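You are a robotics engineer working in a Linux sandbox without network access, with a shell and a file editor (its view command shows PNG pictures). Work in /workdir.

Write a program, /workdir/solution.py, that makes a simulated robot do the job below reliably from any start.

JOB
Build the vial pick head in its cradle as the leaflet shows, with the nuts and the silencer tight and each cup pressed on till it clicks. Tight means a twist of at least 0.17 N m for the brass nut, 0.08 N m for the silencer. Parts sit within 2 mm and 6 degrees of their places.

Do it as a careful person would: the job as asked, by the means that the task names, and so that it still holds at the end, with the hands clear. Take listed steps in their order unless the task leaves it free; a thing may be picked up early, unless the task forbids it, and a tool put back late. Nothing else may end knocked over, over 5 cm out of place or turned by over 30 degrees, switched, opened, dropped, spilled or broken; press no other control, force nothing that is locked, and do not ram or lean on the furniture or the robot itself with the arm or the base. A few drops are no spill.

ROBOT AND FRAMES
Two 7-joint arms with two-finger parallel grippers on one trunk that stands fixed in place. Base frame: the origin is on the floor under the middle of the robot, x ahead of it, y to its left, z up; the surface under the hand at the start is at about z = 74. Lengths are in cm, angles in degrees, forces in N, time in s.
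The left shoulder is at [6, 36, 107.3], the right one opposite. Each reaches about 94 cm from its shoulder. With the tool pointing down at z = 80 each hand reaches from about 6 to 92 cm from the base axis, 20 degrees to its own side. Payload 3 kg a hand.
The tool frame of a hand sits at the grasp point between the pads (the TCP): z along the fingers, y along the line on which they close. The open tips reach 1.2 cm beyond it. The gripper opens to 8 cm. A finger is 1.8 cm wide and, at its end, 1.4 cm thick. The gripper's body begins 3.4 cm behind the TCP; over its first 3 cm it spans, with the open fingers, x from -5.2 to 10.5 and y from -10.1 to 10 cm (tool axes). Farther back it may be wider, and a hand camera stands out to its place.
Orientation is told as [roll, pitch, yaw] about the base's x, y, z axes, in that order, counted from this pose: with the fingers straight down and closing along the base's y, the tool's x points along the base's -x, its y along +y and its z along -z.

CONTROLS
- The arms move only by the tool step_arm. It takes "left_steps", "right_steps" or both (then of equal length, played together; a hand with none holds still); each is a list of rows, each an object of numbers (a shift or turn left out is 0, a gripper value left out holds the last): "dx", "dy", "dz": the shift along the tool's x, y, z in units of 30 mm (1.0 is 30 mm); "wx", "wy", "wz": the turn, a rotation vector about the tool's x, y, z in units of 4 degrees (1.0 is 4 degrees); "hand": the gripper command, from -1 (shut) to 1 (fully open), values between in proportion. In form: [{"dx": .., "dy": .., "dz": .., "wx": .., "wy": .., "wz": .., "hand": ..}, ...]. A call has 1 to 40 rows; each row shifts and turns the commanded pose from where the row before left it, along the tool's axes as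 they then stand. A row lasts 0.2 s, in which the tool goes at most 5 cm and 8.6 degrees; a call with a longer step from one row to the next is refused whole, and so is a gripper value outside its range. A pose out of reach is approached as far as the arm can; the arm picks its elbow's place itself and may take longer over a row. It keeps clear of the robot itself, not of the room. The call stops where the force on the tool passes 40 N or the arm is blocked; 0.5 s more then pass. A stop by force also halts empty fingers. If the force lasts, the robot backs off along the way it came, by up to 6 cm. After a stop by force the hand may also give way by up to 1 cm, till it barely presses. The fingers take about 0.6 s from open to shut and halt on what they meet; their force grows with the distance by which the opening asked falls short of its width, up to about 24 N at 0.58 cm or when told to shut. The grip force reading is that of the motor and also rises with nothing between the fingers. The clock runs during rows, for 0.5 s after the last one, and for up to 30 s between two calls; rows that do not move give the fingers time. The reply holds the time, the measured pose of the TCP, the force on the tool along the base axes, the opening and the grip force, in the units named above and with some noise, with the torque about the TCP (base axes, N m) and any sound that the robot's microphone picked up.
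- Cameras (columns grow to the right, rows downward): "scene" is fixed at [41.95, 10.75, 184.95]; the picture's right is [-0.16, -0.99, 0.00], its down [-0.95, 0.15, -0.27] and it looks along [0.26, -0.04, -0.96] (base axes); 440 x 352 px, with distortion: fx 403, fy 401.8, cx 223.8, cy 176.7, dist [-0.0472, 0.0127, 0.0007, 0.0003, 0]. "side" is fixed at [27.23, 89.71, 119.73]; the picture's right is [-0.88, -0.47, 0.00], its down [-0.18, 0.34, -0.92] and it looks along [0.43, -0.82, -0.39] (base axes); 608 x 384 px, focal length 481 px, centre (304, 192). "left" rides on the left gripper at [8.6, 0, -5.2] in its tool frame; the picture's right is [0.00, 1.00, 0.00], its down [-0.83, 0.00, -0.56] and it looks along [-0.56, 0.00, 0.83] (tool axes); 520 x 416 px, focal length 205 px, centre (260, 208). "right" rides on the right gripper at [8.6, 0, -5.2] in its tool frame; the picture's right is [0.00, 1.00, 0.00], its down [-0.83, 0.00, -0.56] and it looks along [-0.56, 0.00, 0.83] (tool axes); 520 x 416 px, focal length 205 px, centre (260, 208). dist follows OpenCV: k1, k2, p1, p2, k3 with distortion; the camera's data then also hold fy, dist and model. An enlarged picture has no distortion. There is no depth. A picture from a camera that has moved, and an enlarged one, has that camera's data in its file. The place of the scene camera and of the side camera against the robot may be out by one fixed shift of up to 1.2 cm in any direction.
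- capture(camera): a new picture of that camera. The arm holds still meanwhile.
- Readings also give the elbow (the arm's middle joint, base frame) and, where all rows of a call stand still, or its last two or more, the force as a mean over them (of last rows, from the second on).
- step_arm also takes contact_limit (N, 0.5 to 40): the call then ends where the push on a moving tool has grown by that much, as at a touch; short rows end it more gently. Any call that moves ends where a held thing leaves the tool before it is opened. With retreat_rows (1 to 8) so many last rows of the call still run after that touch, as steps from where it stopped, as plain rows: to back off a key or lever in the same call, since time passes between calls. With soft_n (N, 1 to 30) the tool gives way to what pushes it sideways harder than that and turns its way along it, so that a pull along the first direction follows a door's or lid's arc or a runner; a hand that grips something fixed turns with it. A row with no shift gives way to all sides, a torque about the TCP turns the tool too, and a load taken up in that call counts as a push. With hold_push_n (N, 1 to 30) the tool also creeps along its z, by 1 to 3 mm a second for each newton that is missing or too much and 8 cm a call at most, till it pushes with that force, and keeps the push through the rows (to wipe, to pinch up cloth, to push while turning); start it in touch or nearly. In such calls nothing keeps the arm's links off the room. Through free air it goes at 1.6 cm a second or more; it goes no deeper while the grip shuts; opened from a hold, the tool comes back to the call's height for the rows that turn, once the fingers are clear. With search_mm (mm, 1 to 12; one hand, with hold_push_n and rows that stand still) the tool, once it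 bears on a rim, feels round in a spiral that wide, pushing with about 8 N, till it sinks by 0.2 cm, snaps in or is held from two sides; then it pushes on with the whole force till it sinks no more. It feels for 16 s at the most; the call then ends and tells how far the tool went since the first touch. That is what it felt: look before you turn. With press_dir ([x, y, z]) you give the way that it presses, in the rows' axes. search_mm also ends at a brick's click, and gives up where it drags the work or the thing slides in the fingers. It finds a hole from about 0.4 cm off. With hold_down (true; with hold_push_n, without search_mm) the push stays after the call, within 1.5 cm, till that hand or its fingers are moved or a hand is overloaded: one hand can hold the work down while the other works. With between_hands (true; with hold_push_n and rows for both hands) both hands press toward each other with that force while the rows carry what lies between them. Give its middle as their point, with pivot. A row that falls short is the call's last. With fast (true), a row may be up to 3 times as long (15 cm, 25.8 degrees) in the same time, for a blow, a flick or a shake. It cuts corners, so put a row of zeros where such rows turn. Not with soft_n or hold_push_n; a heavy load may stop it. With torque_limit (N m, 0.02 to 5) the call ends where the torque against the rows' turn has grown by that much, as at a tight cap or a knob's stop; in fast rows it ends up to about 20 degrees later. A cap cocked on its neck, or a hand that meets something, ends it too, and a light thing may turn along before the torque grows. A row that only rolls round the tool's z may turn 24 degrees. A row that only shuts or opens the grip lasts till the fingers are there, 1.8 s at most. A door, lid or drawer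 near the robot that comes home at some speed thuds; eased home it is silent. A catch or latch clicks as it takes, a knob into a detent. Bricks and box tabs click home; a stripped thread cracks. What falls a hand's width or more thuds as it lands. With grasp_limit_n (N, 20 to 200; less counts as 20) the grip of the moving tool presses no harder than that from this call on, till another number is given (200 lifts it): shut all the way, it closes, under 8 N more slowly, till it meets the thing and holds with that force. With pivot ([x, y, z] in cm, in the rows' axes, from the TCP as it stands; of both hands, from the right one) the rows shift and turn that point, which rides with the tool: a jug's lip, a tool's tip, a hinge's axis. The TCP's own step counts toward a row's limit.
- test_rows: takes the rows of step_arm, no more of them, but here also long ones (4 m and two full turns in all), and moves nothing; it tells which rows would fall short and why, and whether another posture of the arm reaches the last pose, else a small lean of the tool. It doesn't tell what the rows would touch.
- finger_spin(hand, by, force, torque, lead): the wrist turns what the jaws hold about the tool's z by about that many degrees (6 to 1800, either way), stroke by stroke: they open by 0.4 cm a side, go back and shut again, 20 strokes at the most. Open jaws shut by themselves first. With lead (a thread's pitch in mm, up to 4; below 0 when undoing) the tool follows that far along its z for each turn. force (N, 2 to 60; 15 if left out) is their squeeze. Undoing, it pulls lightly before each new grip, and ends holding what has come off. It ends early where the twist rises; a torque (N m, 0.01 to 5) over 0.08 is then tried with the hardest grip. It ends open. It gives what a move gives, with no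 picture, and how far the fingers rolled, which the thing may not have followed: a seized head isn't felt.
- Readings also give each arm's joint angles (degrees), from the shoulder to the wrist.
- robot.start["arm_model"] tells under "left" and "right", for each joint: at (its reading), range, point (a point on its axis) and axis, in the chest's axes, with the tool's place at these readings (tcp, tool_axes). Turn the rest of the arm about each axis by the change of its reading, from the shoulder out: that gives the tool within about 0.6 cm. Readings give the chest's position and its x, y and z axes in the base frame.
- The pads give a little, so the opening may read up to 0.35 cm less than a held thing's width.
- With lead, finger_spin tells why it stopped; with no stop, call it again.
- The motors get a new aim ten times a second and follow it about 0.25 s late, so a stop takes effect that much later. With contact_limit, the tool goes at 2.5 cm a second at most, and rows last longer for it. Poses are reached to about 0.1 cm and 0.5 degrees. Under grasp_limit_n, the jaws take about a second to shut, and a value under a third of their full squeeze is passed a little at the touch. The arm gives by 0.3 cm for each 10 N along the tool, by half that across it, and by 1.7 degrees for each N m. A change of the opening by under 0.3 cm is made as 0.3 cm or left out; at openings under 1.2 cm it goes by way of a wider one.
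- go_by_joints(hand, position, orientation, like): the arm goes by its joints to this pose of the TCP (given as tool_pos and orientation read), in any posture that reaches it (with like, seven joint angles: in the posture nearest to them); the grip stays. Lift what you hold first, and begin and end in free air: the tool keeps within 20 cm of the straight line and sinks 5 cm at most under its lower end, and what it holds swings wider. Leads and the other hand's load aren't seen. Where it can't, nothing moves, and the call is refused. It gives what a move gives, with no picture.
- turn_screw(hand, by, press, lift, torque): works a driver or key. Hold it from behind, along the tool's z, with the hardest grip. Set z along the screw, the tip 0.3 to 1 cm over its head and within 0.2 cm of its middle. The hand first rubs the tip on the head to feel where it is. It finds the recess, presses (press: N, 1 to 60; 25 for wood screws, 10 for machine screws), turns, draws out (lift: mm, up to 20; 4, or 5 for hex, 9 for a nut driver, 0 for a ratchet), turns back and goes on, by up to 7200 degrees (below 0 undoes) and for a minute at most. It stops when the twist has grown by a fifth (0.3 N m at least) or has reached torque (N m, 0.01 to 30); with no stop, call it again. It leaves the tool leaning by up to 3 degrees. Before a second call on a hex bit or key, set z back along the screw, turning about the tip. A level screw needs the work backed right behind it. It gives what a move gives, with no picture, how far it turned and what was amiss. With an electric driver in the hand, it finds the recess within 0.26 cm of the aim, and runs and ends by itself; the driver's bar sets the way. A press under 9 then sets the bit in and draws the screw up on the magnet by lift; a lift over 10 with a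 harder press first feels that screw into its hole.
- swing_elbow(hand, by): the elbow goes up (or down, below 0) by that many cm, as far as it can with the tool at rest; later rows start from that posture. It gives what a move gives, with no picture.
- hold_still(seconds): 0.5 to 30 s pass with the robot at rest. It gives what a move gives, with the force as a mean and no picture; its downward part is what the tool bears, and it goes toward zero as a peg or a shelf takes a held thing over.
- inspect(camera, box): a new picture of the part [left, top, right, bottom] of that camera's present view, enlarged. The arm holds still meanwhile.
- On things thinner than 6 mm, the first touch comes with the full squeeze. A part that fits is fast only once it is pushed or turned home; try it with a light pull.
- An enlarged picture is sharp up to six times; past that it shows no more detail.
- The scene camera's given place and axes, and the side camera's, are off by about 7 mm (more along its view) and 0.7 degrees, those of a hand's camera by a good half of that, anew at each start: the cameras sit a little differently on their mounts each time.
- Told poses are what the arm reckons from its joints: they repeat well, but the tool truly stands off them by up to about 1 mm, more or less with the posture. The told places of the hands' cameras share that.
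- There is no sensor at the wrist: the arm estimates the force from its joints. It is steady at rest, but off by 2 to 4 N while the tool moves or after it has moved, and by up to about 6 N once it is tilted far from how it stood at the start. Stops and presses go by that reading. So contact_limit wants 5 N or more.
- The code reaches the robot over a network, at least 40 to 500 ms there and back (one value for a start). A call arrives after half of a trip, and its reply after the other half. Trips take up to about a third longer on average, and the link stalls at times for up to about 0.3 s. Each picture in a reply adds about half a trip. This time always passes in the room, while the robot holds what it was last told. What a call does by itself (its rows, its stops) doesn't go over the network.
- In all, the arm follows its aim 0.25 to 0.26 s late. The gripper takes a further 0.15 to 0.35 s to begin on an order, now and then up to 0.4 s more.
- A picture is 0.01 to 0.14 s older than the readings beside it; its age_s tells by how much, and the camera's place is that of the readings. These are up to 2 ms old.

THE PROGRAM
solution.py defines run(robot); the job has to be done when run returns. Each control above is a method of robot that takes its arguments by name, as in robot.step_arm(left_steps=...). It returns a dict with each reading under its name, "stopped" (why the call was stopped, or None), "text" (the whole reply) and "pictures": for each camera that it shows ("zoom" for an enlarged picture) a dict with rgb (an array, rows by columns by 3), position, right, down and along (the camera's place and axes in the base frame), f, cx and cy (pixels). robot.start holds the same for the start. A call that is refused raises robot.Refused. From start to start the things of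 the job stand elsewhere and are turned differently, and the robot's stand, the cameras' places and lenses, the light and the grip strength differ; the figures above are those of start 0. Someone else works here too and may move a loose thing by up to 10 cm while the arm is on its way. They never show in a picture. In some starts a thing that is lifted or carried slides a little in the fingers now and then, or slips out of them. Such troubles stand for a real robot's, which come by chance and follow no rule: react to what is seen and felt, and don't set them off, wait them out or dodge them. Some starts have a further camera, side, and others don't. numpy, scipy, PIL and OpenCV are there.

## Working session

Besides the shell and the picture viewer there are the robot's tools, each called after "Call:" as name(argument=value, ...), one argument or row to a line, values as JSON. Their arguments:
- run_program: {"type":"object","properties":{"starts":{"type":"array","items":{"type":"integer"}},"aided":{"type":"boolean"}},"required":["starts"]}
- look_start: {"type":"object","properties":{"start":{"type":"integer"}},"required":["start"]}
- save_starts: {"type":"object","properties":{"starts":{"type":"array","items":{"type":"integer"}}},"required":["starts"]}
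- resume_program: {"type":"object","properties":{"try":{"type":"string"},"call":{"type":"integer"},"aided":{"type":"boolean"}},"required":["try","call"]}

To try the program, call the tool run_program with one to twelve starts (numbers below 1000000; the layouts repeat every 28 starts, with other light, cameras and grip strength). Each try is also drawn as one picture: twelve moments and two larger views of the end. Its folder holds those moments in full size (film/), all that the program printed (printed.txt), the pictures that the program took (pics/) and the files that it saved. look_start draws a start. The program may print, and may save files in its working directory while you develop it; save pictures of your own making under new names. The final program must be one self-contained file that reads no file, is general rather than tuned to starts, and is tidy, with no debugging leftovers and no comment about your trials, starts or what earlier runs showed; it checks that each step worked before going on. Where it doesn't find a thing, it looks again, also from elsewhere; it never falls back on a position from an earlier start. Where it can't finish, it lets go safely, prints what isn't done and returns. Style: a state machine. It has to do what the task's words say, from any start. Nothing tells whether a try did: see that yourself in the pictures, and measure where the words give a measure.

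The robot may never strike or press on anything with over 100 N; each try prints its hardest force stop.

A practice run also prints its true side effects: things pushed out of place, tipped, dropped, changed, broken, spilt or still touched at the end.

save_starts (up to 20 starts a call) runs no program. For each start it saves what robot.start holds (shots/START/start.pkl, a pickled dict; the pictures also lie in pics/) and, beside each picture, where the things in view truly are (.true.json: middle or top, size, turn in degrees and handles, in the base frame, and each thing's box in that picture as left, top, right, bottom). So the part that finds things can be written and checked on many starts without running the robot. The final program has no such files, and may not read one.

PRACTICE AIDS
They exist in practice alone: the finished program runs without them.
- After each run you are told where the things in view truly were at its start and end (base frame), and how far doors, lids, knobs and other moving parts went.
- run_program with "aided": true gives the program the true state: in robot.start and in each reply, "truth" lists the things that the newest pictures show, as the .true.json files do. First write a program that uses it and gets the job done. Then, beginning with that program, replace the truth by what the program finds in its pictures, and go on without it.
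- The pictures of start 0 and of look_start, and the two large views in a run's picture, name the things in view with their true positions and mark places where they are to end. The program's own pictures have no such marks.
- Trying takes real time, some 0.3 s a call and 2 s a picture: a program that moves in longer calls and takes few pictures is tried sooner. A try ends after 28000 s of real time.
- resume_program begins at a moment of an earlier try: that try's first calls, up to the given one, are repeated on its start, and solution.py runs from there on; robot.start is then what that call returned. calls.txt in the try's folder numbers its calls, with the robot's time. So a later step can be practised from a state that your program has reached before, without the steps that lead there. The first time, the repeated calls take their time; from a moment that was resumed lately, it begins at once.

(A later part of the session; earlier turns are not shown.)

View /workdir/runs/019_start7/film.png

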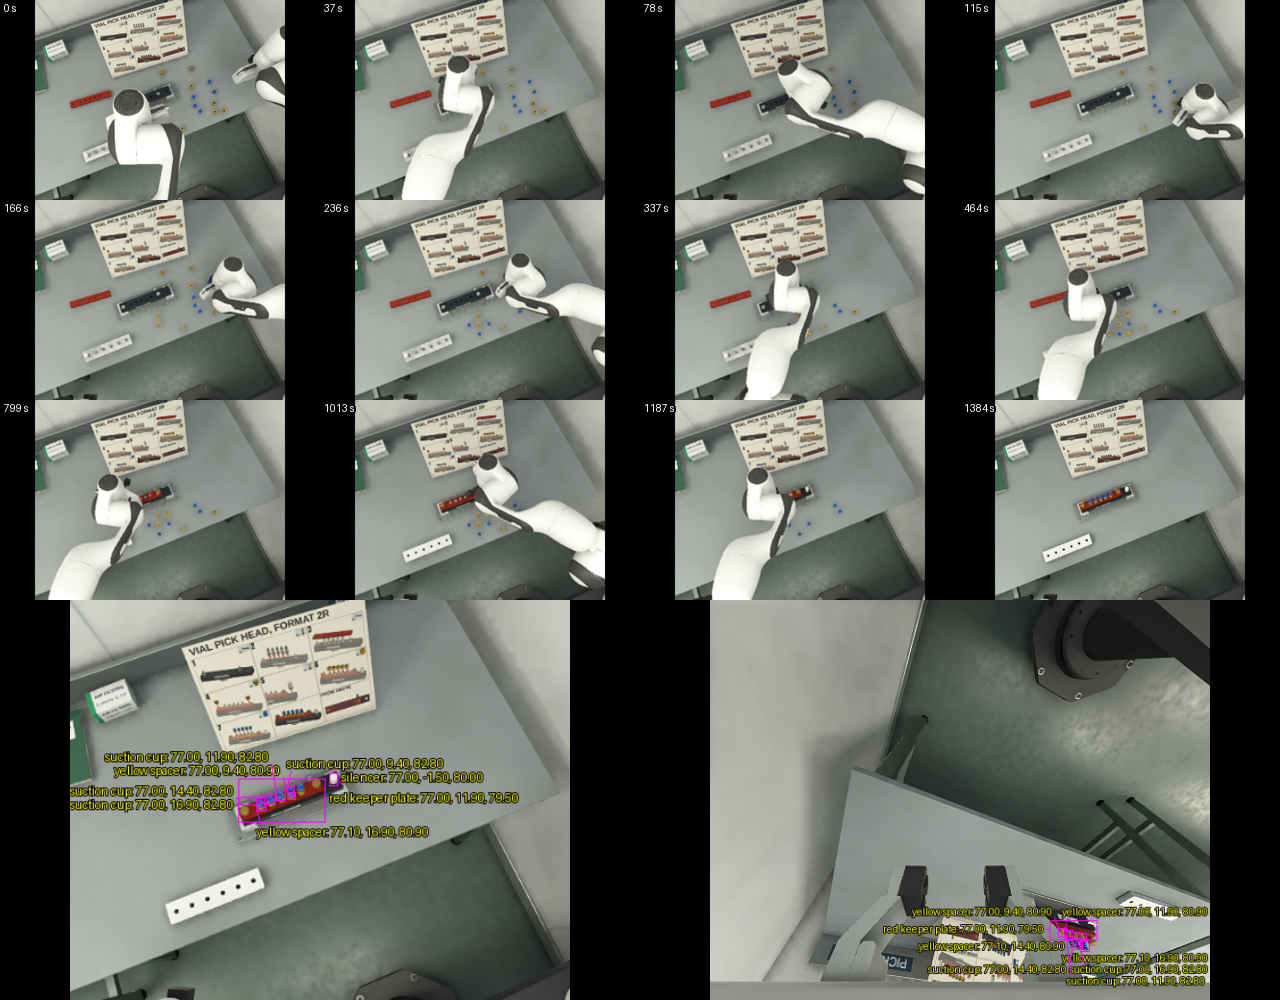

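```bash
cd /workdir && wc -l dev/src/*.py && cat dev/src/10_head.py dev/src/20_vision.py
```

```text
  243 dev/src/10_head.py
  381 dev/src/20_vision.py
  208 dev/src/30_hand.py
  119 dev/src/40_bench.py
  313 dev/src/50_cell.py
  331 dev/src/60_job.py
 1595 total
"""Builds the vial pick head in its cradle, in the order of the leaflet.

Each hand camera is first calibrated on the manifold's holes. The parts are then found by colour and
measured by fitting their known outlines to the pictures. A part that the fitting hand cannot reach
upright is fetched by the other hand and stood on the bench where both reach it.
Lengths are in cm, angles in degrees, forces in N, twists in N m.
"""
from collections import Counter
from dataclasses import dataclass, replace
from enum import Enum, auto

import cv2
import numpy as np
from scipy import ndimage
from scipy.optimize import least_squares, minimize
from scipy.spatial.transform import Rotation

UP = np.array([0.0, 0.0, 1.0])

# The robot.
TOOL_DOWN = np.diag([-1.0, 1.0, -1.0])
CAMERA_AXES = np.array([[0, 1, 0], [-0.8269, 0, -0.5623], [-0.5623, 0, 0.8269]]).T
CAMERA_PLACE = np.array([8.63, 0.0, -5.15])
CAMERA_F, CAMERA_SIZE = 204.6, np.array([520, 416])
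WRIST_REACH, WRIST_BACK, WRIST_ASIDE = 71.75, 20.7, 8.8
PAD_HALF, PAD_TIP, PAD_THICK = 0.9, 0.99, 0.94
BENCH_GUESS = 74.0

# The manifold: distances along it from its middle hole toward the port, heights over its top.
MANIFOLD_HEIGHT = 4.58
STEM_HOLES = (5.0, 2.5, 0.0, -2.5, -5.0)
STUDS = (9.0, -9.0)
PORT = 13.4
PLATE_TOP, STUD_TOP, BARB_FOOT, STEM_TOP = 1.4, 2.5, 3.2, 4.0

# The keeper plate, the rack and the leaflet.
PLATE_SIZE = np.array([20.8, 3.4, 1.0])
RACK_SIZE, RACK_STATIONS = np.array([23.0, 5.0, 1.6]), (9.5, 5.7, 1.9, -1.9, -5.7, -9.5)
LEAFLET_LEAN, LEAFLET_WIDTH, LEAFLET_HEIGHT = 20.0, 38.0, 28.0


class Trouble(Exception):
    """A step did not work and has to be tried again."""


# ---------------------------------------------------------------- geometry

def unit(v):
    return np.asarray(v, float) / np.linalg.norm(v)


def turn(vector):
    return Rotation.from_rotvec(np.array(vector, float), degrees=True).as_matrix()


def heading(v):
    return np.degrees(np.arctan2(v[1], v[0]))


def bearing(angle):
    return np.array([np.cos(np.radians(angle)), np.sin(np.radians(angle)), 0.0])


def level_gap(a, b):
    return float(np.hypot(a[0] - b[0], a[1] - b[1]))


def at_height(p, z):
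    return np.array([p[0], p[1], z], float)


def angle_between(a, b):
    return float(np.degrees(np.arctan2(np.linalg.norm(np.cross(a, b)), np.dot(a, b))))


def swing(a, b):
    """The shortest turn from direction a to direction b, as a rotation vector."""
    axis = np.cross(a, b)
    size = np.linalg.norm(axis)
    return axis / size * angle_between(a, b) if size > 1e-9 else np.zeros(3)


def tool_axes(yaw, lean=(0.0, 0.0, 0.0)):
    """The tool pointing down, turned by yaw and then leant by a level rotation vector."""
    return turn(lean) @ turn(UP * yaw) @ TOOL_DOWN


def yaw_and_lean(axes):
    lean = swing(-UP, axes[:, 2])
    return heading(-(turn(-lean) @ axes)[:, 0]), lean


def frame_about(axis):
    """Right-handed axes whose third is the given direction."""
    first = unit(np.cross([0.0, 1.0, 0.0] if abs(axis[1]) < 0.9 else [1.0, 0.0, 0.0], axis))
    return np.column_stack([first, np.cross(axis, first), axis])


def ring(count):
    angle = np.linspace(0, 2 * np.pi, count, endpoint=False)
    return np.column_stack([np.cos(angle), np.sin(angle), np.zeros(count)])


def corners(low, high):
    return np.array(np.meshgrid(*zip(low, high))).reshape(3, -1).T


def around(points, margin):
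    return corners(np.min(points, axis=0) - margin, np.max(points, axis=0) + margin)


def gaps_to_path(points, start, end):
    """The level distances of points from the straight way between two places."""
    way, offsets = (end - start)[:2], (points - start)[:, :2]
    share = np.clip(offsets @ way / max(way @ way, 1e-9), 0, 1)
    return np.linalg.norm(offsets - share[:, None] * way, axis=1)


def block_points(origin, along, low, high, spacing=0.7):
    """Points on the top and the sides of an upright block, given in the frame of a level direction."""
    ticks = [np.linspace(a, b, int(np.ceil((b - a) / spacing)) + 1) for a, b in zip(low, high)]
    grid = np.array(np.meshgrid(*ticks)).reshape(3, -1).T
    skin = np.isclose(grid, high).any(1) | np.isclose(grid[:, :2], low[:2]).any(1)
    return origin + grid[skin] @ np.array([along, np.cross(UP, along), UP])


# ---------------------------------------------------------------- parts

@dataclass(frozen=True)
class Shape:
    """A round part: its profile as (radius, height) from the foot up, and how it is seen and held."""
    name: str
    profile: tuple
    grip_height: float
    grip_width: float
    tint: tuple = None
    bore: tuple = None
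    spigot: float = 0.0
    round_from: float = 0.0
    soft: bool = False

    @property
    def height(self):
        return self.profile[-1][1]

    @property
    def radius(self):
        return max(r for r, _ in self.profile)

    @property
    def squeeze(self):
        """The opening to ask for: a soft part is held lightly, so that it stays round."""
        return self.grip_width - 0.28 if self.soft else 0.0

    @property
    def opening(self):
        return self.grip_width + 1.2


YELLOW, BLUE = (0.0, 1.0, -1.0), (-1.0, 0.0, 1.0)
STEM = Shape('stem', ((0.38, 0), (0.46, 0.12), (0.46, 1.4), (0.9, 1.4), (0.9, 1.8), (0.6, 1.8), (0.6, 4.48),
                      (0.48, 4.6), (0.25, 4.6), (0.25, 4.85), (0.32, 4.95), (0.32, 5.15), (0.2, 5.4)),
             3.7, 1.2, bore=(0.13, 5.4), spigot=1.2)
SILENCER = Shape('silencer', ((0.48, 0), (0.48, 0.6), (1.05, 0.6), (1.05, 1.39), (0.95, 1.4), (0.95, 4.1), (0.78, 4.3)),
                 3.6, 1.9, spigot=0.6, round_from=1.4)
NUT = Shape('nut', ((0.63, 0), (0.63, 1.1), (1.0, 1.1), (1.1, 1.2), (1.1, 1.95), (0.95, 2.1)), 1.75, 2.2, YELLOW)
SPACER = Shape('spacer', ((0.9, 0), (0.95, 0.05), (0.95, 1.75), (0.9, 1.8)), 1.5, 1.9, YELLOW)
CUP = Shape('cup', ((0.79, 0), (0.79, 0.9), (0.5, 1.1), (0.77, 1.33), (0.5, 1.6), (0.77, 2.0), (0.77, 2.05)),
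            1.35, 1.58, BLUE, soft=True)
STUD = Shape('stud', ((0.29, 0), (0.29, 0.85), (0.19, 1.1)), 0.6, 0.6)
PLATE = Shape('keeper plate', ((1.7, 0),), 0.0, 3.4)


@dataclass(eq=False)
class Part:
    """A round part somewhere: the middle of its foot and its axis.

    Its lowest `sunk` cm are hidden, and `pinch` tells along which direction and by what share it is squashed.
    """
    shape: Shape
    foot: np.ndarray
    axis: np.ndarray
    sunk: float = 0.0
    pinch: tuple = (0.0, 0.0, 0.0)

    @property
    def frame(self):
        squash = np.outer(self.pinch, self.pinch) / max(np.linalg.norm(self.pinch), 1e-9)
        return (np.eye(3) - squash) @ frame_about(self.axis)

    def point(self, height):
        return self.foot + self.axis * height

    @property
    def middle(self):
        return self.point(self.shape.height / 2)

    @property
    def tilt(self):
        return angle_between(self.axis, UP)

    def moved(self, axes, origin):
        """The part given in a frame, told in the frame around that."""
        return replace(self, foot=axes @ self.foot + origin, axis=axes @ self.axis, pinch=axes @ self.pinch)

    def seen_from(self, axes, origin):
        return self.moved(axes.T, -axes.T @ origin)

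    def skin(self):
        circle = ring(12) @ self.frame.T
        return np.vstack([self.point(z) + r * circle for r, z in self.shape.profile])


@dataclass(eq=False)
class Bar:
    """A long flat thing: the middle of its top and the direction of its length."""
    top: np.ndarray
    along: np.ndarray

    def point(self, along, across=0.0, up=0.0):
        return self.top + along * self.along + across * np.cross(UP, self.along) + up * UP

    def moved(self, axes, origin):
        return replace(self, top=axes @ self.top + origin, along=axes @ self.along)

    def seen_from(self, axes, origin):
        return self.moved(axes.T, -axes.T @ origin)

    def skin(self, size):
        return block_points(self.top, self.along, -size * [0.5, 0.5, 1], size * [0.5, 0.5, 0])


class Plate(Bar):
    """The keeper plate."""
    shape, sunk = PLATE, 0.0

    @property
    def foot(self):
        return self.top - PLATE_SIZE[2] * UP

    def skin(self, size=PLATE_SIZE):
        return super().skin(size)


# ---------------------------------------------------------------- pictures

class View:
    """A hand camera's picture with the pose of the tool at that moment."""

    def __init__(self, picture, tool_pos, mount, width, load=None):
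        self.rgb = np.asarray(picture['rgb'], np.float32)
        self.f, self.centre = picture['f'], np.array([picture['cx'], picture['cy']])
        self.size = np.array(self.rgb.shape[1::-1])
        told = np.column_stack([picture['right'], picture['down'], picture['along']])
        self.tool_axes = Rotation.from_matrix(told @ CAMERA_AXES.T).as_matrix()
        self.tool_pos, self.width, self.load = np.array(tool_pos, float), width, load
        self.remount(mount)

    def remount(self, mount):
        self.pos, self.axes = camera_pose(self.tool_pos, self.tool_axes, mount)

    def project(self, points):
        local = (np.asarray(points) - self.pos) @ self.axes
        return self.centre + self.f * local[..., :2] / np.maximum(local[..., 2:], 0.1)

    def on_level(self, pixels, z):
        """Where the rays of these pixels meet the level plane at height z."""
        pixels = np.asarray(pixels, float)
        rays = np.concatenate([(pixels - self.centre) / self.f, np.ones_like(pixels[..., :1])], -1) @ self.axes.T
        return self.pos + rays * ((z - self.pos[2]) / np.minimum(rays[..., 2:], -1e-3))

    def scale(self, point):
        """Pixels per cm at that point."""
        return self.f / max((point - self.pos) @ self.axes[:, 2], 1.0)

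    def shows(self, pixels, border=1.0):
        return ((pixels > border) & (pixels < self.size - border)).all(-1)

    def sees(self, point):
        """Tells whether a point lies well within the picture and clear of the hand."""
        pixel = self.project(point)
        clear = cv2.erode(self.clear_of_hand(), np.ones((21, 21), np.uint8))
        return bool(self.shows(pixel, 20) and clear[int(pixel[1]), int(pixel[0])])

    @property
    def grey(self):
        return self.rgb.mean(2)

    def balanced(self):
        """The picture with the bench, which is most of its paler half, made neutral grey."""
        pixels = self.rgb[::4, ::4].reshape(-1, 3)
        pale = pixels[pixels.min(1) >= 0.8 * np.percentile(pixels.min(1), 75)]
        return self.rgb / np.maximum(np.median(pale, axis=0), 1.0)

    def behind_hand(self, points):
        """Tells for each point whether the hand stands between it and the camera."""
        eye, local = (self.pos - self.tool_pos) @ self.tool_axes, (points - self.tool_pos) @ self.tool_axes
        boxes = np.array(finger_boxes(self.width - 0.06) + [PALM_BOX])
        shares = (boxes[None] - eye) / (local - eye + 1e-9)[:, None, None]
        enter, leave = shares.min(2).max(2), shares.max(2).min(2)
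        return ((enter < leave) & (enter < 1.0) & (leave > 0)).any(1)

    def clear_of_hand(self):
        """The pixels that the gripper's body, its fingers and their load do not cover."""
        mask = np.ones(self.rgb.shape[:2], np.uint8)
        boxes = [around(box, 0.15) @ self.tool_axes.T + self.tool_pos for box in finger_boxes(self.width) + [PALM_BOX]]
        for box in boxes + ([around(self.load.skin(), 0.2)] if self.load else []):
            cv2.fillConvexPoly(mask, cv2.convexHull(self.project(box).astype(np.int32)), 0)
        return mask


def camera_pose(pos, axes, mount):
    """The camera's place and axes for a pose of the tool and a mounting error (shift, turn)."""
    told = axes @ CAMERA_AXES
    return pos + axes @ CAMERA_PLACE + told @ mount[:3], told @ turn(mount[3:6])


def sample(image, pixels):
    return ndimage.map_coordinates(image, [pixels[..., 1] - 0.5, pixels[..., 0] - 0.5], order=1, mode='nearest')


class Plan:
    """A picture redrawn as seen from straight above, true to scale at one height."""

    def __init__(self, view, z, low, high, step):
        self.low, self.step, self.z = np.array(low[:2], float), step, z
        shape = np.ceil((np.array(high[:2]) - self.low) / step).astype(int)
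        pixels = view.project(self.point(np.moveaxis(np.indices(shape[::-1])[::-1], 0, -1)))
        maps = (pixels - 0.5).astype(np.float32)
        self.rgb = cv2.remap(view.balanced().astype(np.float32), maps, None, cv2.INTER_LINEAR)
        self.valid = view.shows(pixels) & (cv2.remap(view.clear_of_hand(), maps, None, cv2.INTER_NEAREST) > 0)
        self.grey = self.rgb.mean(2)

    def point(self, cell):
        flat = self.low + np.asarray(cell, float) * self.step
        return np.concatenate([flat, np.full_like(flat[..., :1], self.z)], -1)

    def cell(self, point):
        return (np.asarray(point)[..., :2] - self.low) / self.step

    def disc(self, diameter):
        return cv2.getStructuringElement(cv2.MORPH_ELLIPSE, (int(diameter / self.step) // 2 * 2 + 1,) * 2)

    def bars(self, mask, length, width):
        """The patches of a mask whose length and width lie in these ranges, the best filled first."""
        found = []
        for contour in cv2.findContours((mask & self.valid).astype(np.uint8), cv2.RETR_EXTERNAL, 1)[0]:
            centre, sides, angle = cv2.minAreaRect(contour)
            long_side, short_side = max(sides) * self.step, min(sides) * self.step
            if length[0] < long_side < length[1] and width[0] < short_side < width[1]:
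                fill = cv2.contourArea(contour) / (sides[0] * sides[1])
                found.append((fill, Bar(self.point(centre), bearing(angle + 90 * (sides[1] > sides[0])))))
        return [bar for fill, bar in sorted(found, key=lambda item: -item[0]) if fill > 0.55]

    def pale_rectangle(self, size):
        """The rectangle of this size that is best marked off as paler than its surroundings, and how well."""
        light = cv2.GaussianBlur(np.log(self.grey + 0.03).astype(np.float32), (0, 0), 1.0)
        slopes = np.array(np.gradient(light)[::-1]) * ndimage.binary_erosion(self.valid, iterations=3)
        slopes /= np.linalg.norm(slopes, axis=0) + 0.015
        half = size[:2] / 2 / self.step
        inward = np.repeat([[0, -1], [0, 1], [-1, 0], [1, 0]], [36, 36, 12, 12], axis=0)
        along = np.concatenate([np.linspace(-0.9, 0.9, count) for count in (36, 36, 12, 12)])
        points = (np.abs(inward[:, ::-1]) * along[:, None] - inward) * half
        reach, best = int(np.hypot(*half)) + 1, (-1.0,)
        for angle in range(0, 180, 3):
            spin = turn(UP * angle)[:2, :2]
            cells = np.round(points @ spin.T).astype(int) + reach
            kernels = np.zeros((2, 2 * reach + 1, 2 * reach + 1), np.float32)
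            kernels[:, cells[:, 1], cells[:, 0]] = spin @ inward.T
            score = sum(cv2.filter2D(slope, -1, kernel, borderType=0) for slope, kernel in zip(slopes, kernels))
            _, top, _, cell = cv2.minMaxLoc(score)
            best = max(best, (top, *cell, angle))

        def match(q):
            spin = turn(UP * q[2])[:2, :2]
            cells = points @ spin.T + q[:2] + 0.5
            return np.mean(sum(sample(slope, cells) * normal for slope, normal in zip(slopes, spin @ inward.T)))

        first = np.array(best[1:], float)
        q = minimize(lambda q: -match(q), first, method='Nelder-Mead',
                     options={'initial_simplex': first + np.eye(4, 3), 'xatol': 0.05}).x
        return Bar(self.point(q[:2]), bearing(q[2])), match(q)

    def dark_spots(self, radius, contrast):
        """The middles of round spots that are darker than everything just around them."""
        light = np.log(self.grey + 0.03)
        reach = int(np.ceil(1.9 * radius / self.step))
        distance = np.hypot(*np.mgrid[-reach:reach + 1, -reach:reach + 1]) * self.step / radius
        inner, outer = (distance <= 0.75).astype(np.float32), ((distance > 1.35) & (distance <= 1.9))
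        smooth = cv2.GaussianBlur(light, (0, 0), 0.2 * radius / self.step)
        score = cv2.erode(smooth, outer.astype(np.uint8)) - cv2.filter2D(light, -1, inner / inner.sum())
        score[cv2.erode(self.valid.astype(np.uint8), np.ones(distance.shape, np.uint8)) == 0] = 0
        score = cv2.GaussianBlur(score, (0, 0), 0.2 * radius / self.step)
        peaks = (score > contrast) & (score == ndimage.maximum_filter(score, 2 * reach + 1))
        return self.point(np.argwhere(peaks)[:, ::-1])


def steepest(values, offsets, blur):
    """For each row of samples: the offset at which it rises most steeply, and how steeply."""
    slope = np.maximum(ndimage.gaussian_filter1d(values, blur, axis=-1, order=1, mode='nearest'), 0)
    peak = slope.argmax(-1)[..., None]
    weight = slope ** 3 * (np.abs(np.arange(len(offsets)) - peak) <= 2 * blur) + 1e-30
    return (weight * offsets).sum(-1) / weight.sum(-1), slope.max(-1)


def fit_hole(view, centre, radius):
    """The middle of the dark round hole next to a given point, in the level plane through it, or None."""
    spokes, image = ring(48), view.grey
    reach = radius + np.linspace(-0.45, 0.45, 41) * radius
    for _ in range(3):
        pixels = view.project(centre + spokes[:, None] * reach[:, None])
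        if not view.shows(pixels).all():
            return None
        edge, _ = steepest(sample(image, pixels), reach, 3)
        terms = spokes + UP
        fit = least_squares(lambda q: terms @ q - edge, [0, 0, radius], loss='cauchy', f_scale=0.03 * radius)
        centre = centre + at_height(fit.x, 0)
    round_enough = np.percentile(np.abs(fit.fun), 75) < 0.06 * radius and abs(fit.x[2] / radius - 1) < 0.2
    return centre if round_enough else None


def row_of_spots(spots, stations, slack):
    """The bar on which the most spots lie at the given stations, with the spot for each station met."""
    best = (None, {})
    for i, first in enumerate(spots):
        for second in spots[:i]:
            if abs(level_gap(first, second) - abs(stations[1] - stations[0])) > slack:
                continue
            for along in (unit(second - first), unit(first - second)):
                for station in stations:
                    bar = Bar(first - station * along, along)
                    for _ in range(2):
                        gaps = np.linalg.norm(spots - np.array([bar.point(s) for s in stations])[:, None], axis=2)
                        met = {s: spots[g.argmin()] for s, g in zip(stations, gaps) if g.min() < slack + 0.04 * abs(s)}
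                        bar = bar_through(met) if len(met) > 1 else bar
                    if len(met) > len(best[1]):
                        best = (bar, met)
    return best


def bar_through(points):
    """The bar that passes best through points given by their stations along it."""
    stations, places = np.array(list(points)), np.array(list(points.values()))
    along = unit(at_height((stations - stations.mean()) @ (places - places.mean(0)), 0))
    return Bar(places.mean(0) - stations.mean() * along, along)


def plate_marks():
    """Points on the edges of the plate's top, their tangents and points inside of them."""
    sides = [(0, side, station) for side in (-1.7, 1.7) for station in np.arange(-10, 10.1, 0.25)]
    points, tangents, inner = [np.array(sides)], [np.tile(UP, (len(sides), 1))], [np.array(sides) * UP]
    circle = ring(28)[:, ::-1]
    for station in STEM_HOLES + STUDS:
        points.append((0.38 if station in STUDS else 0.635) * circle + station * UP)
        tangents.append(np.cross([1, 0, 0], circle))
        inner.append(np.tile(station * UP, (len(circle), 1)))
    return points, tangents, inner


def round_marks(part, view):
    """Points that may lie on a round part's outline, their tangents, points inside of them, and its silhouette."""
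    frame, profile = part.frame, [p for p in part.shape.profile if p[1] >= part.shape.round_from]
    eye = np.linalg.solve(frame, view.pos - part.foot)
    points, tangents, inner = [], [], []
    for radius, z in profile:
        circle = ring(max(12, int(radius * 70)))
        points.append(radius * circle + z * UP)
        tangents.append(np.cross(UP, circle))
        inner.append(np.tile(z * UP, (len(circle), 1)))
    circles = [view.project(part.foot + p @ frame.T) for p in points]
    mask = np.zeros(view.rgb.shape[:2], np.uint8)
    for (r0, z0), (r1, z1), pair in zip(profile, profile[1:], zip(circles, circles[1:])):
        hull = cv2.convexHull(np.clip((np.vstack(pair) - 0.5) * 16, -1e5, 1e5).astype(np.int32))
        cv2.fillConvexPoly(mask, hull, 1, shift=4)
        if z1 - z0 < 0.15:
            continue
        graze = (r0 + (r1 - r0) * (eye[2] - z0) / (z1 - z0)) / max(np.hypot(eye[0], eye[1]), 1e-6)
        share = np.linspace(0.1, 0.9, max(2, int((z1 - z0) / 0.1)))[:, None]
        for side in (-1, 1) if abs(graze) < 1 else ():
            spoke = bearing(heading(eye) + side * np.degrees(np.arccos(graze)))
            low, high = r0 * spoke + z0 * UP, r1 * spoke + z1 * UP
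            points.append(low + share * (high - low))
            tangents.append(np.tile(unit(high - low), (len(share), 1)))
            inner.append((z0 + share * (z1 - z0)) * UP)
    return points, tangents, inner, mask


def outline(part, view):
    """Points of the part's outline in its own frame, their outward normals in the picture, and which rim its bore."""
    frame, shape = part.frame, part.shape
    if shape is PLATE:
        (points, tangents, inner), mask = plate_marks(), np.zeros((2, 2))
    else:
        points, tangents, inner, mask = round_marks(part, view)
    count = sum(len(p) for p in points)
    if shape.bore and (view.pos - part.point(shape.bore[1])) @ part.axis > 1:
        points.append(shape.bore[0] * ring(40) + shape.bore[1] * UP)
        tangents.append(np.cross(UP, ring(40)))
        inner.append(np.tile(shape.bore[1] * UP, (40, 1)))
    points, tangents, inner = np.vstack(points), np.vstack(tangents), np.vstack(inner)
    pixels, ahead, within = (view.project(part.foot + p @ frame.T) for p in (points, points + 0.01 * tangents, inner))
    normals = (ahead - pixels)[:, ::-1] * [1, -1]
    normals /= np.linalg.norm(normals, axis=1, keepdims=True) + 1e-12
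    normals *= np.sign(((pixels - within) * normals).sum(1, keepdims=True))
    on_bore = np.arange(len(points)) >= count
    outside = sample(mask.astype(np.float32), pixels + 1.3 * normals) < 0.3
    keep = (outside | on_bore) & view.shows(pixels, 4) & ~view.behind_hand(part.foot + points @ frame.T)
    if part.sunk:
        keep &= points[:, 2] >= part.sunk
    return points[keep], normals[keep], on_bore[keep]


class Edges:
    """The slopes of a picture in which a part's outline stands out."""

    def __init__(self, view, shape):
        image, self.tinted = view.balanced(), shape.tint is not None
        layers = [-(image @ shape.tint)] if self.tinted else [image.mean(2), 2 * (image @ YELLOW)]
        layers = [cv2.GaussianBlur(layer.astype(np.float32), (0, 0), 1.3) for layer in layers]
        self.slopes = [np.gradient(layer)[::-1] for layer in layers]
        self.faint = 0.012 if self.tinted else 0.006

    def across(self, pixels, normals, on_bore):
        """How strongly the picture changes along the normals, one row for each outline point."""
        slope = [sample(x, pixels) * normals[:, :1] + sample(y, pixels) * normals[:, 1:] for x, y in self.slopes]
        if self.tinted:
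            return np.maximum(slope[0], 0)
        return np.where(on_bore[:, None], np.maximum(slope[0], 0), np.hypot(*slope))

    def likely(self, strength):
        return strength / (strength + 2 * self.faint)


def shift_to_match(part, view, edges, reach):
    """The shift in the picture at which the part's outline meets the most edges."""
    points, normals, on_bore = (a[::2] for a in outline(part, view))
    if len(points) < 10:
        return np.zeros(2)
    pixels = view.project(part.foot + points @ part.frame.T)
    reach = reach * view.scale(part.middle)
    ticks = np.arange(-reach, reach + 1, max(2.0, reach / 25))
    shifts = np.array(np.meshgrid(ticks, ticks)).reshape(2, -1).T
    weight = np.where(on_bore, 2.0, 1.0)
    return shifts[(weight @ edges.likely(edges.across(pixels[:, None] + shifts, normals, on_bore))).argmax()]


def fit_part(guess, views, loose, lean=0.01, reach=0.0, slide=UP):
    """Fits a part's outline to pictures; returns the part and the share of its outline that was found.

    `loose` tells how far the guess may be out along the base axes (or, as a matrix, along its columns) and
    `lean` how far its axis may be. With `reach` the part is first sought that far off in the last picture,
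    in the plane whose normal is `slide`.
    """
    edges = [Edges(view, guess.shape) for view in views]
    spread = np.diag(loose) if np.ndim(loose) == 1 else np.asarray(loose)
    start, pivot = frame_about(guess.axis), guess.shape.grip_height * UP

    def pose(q):
        frame = start @ turn([q[3], q[4], 0])
        return guess.foot + start @ pivot + q[:3] - frame @ pivot, frame

    def part_at(q):
        foot, frame = pose(q)
        return replace(guess, foot=foot, axis=frame[:, 2])

    q = np.zeros(6)
    if reach:
        view = views[-1]
        pixel = view.project(guess.middle) + shift_to_match(guess, view, edges[-1], reach)
        ray = view.axes @ np.append((pixel - view.centre) / view.f, 1.0)
        q[:3] = view.pos + ray * ((guess.middle - view.pos) @ slide) / (ray @ slide) - guess.middle
    for window in (0.16, 0.09, 0.06):
        part, marks, total = part_at(q), [], 0
        for view, edge in zip(views, edges):
            points, normals, on_bore = outline(part, view)
            if len(points) < 10:
                return guess, 0.0
            world = part.foot + points @ part.frame.T
            pixels, scale = view.project(world), view.scale(part.middle)
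            steps = np.arange(-1, 1.01, 0.05) * max(window * scale, 3.0)
            strength = edge.across(pixels[:, None] + steps[:, None] * normals[:, None], normals, on_bore)
            peak = (strength * (1 - 0.5 * (steps / steps[-1]) ** 2)).argmax(1)
            weight = strength ** 4 * (np.abs(steps - steps[peak][:, None]) <= 2.0) + 1e-30
            found = pixels + normals * ((weight * steps).sum(1) / weight.sum(1))[:, None]
            best = strength[np.arange(len(peak)), peak]
            good = (best > edge.faint) & (peak > 0) & (peak < len(steps) - 1)
            own = (world - part.foot) @ pose(q)[1]
            marks.append((view, own[good], normals[good], found[good], scale, np.sqrt(edge.likely(best[good]))))
            total += len(points)

        def misfit(q):
            foot, frame = pose(q)
            return np.concatenate([(((view.project(foot + own @ frame.T) - found) * normals).sum(1) + q[5]) / scale
                                   for view, own, normals, found, scale, _ in marks])

        def cost(q):
            miss = misfit(q) / 0.02
            robust = np.sign(miss) * np.sqrt(np.log1p(miss ** 2)) * np.concatenate([m[5] for m in marks])
            return np.concatenate([0.5 * robust, np.linalg.solve(spread, q[:3]), q[3:5] / lean, q[5:] / 0.5])

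        q = least_squares(cost, q, x_scale=[0.1, 0.1, 0.1, *np.minimum(lean, (3, 3)), 1], max_nfev=25).x
    slack = max(0.035, 1.2 / min(m[4] for m in marks))
    clearness = np.minimum(np.concatenate([mark[5] for mark in marks]) ** 2 / 0.6, 1)
    return part_at(q), float(clearness[np.abs(misfit(q)) < slack].sum() / total)


def coloured_patches(view, z):
    """The yellow and the blue patches of a part's size, as (tint, place at height z)."""
    image, clear = view.balanced(), view.clear_of_hand()
    image = cv2.GaussianBlur(image.astype(np.float32), (0, 0), 0.8)
    light = image.mean(2) + 0.12
    found = []
    for tint, limit in ((YELLOW, 0.34), (BLUE, 0.5)):
        mask = (image @ tint / light > limit) & (clear > 0)
        labels = ndimage.label(ndimage.binary_fill_holes(mask))[0]
        for label, box in enumerate(ndimage.find_objects(labels), 1):
            patch = labels[box] == label
            pixel = np.array(ndimage.center_of_mass(patch))[::-1] + [box[1].start + 0.5, box[0].start + 0.5]
            place = view.on_level(pixel, z)
            area = patch.sum() / view.scale(place) ** 2 * (unit(place - view.pos) @ view.axes[:, 2])
            if 1.3 < area < 12 and level_gap(place, view.pos) < 60:
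                found.append((tint, place))
    return found
```

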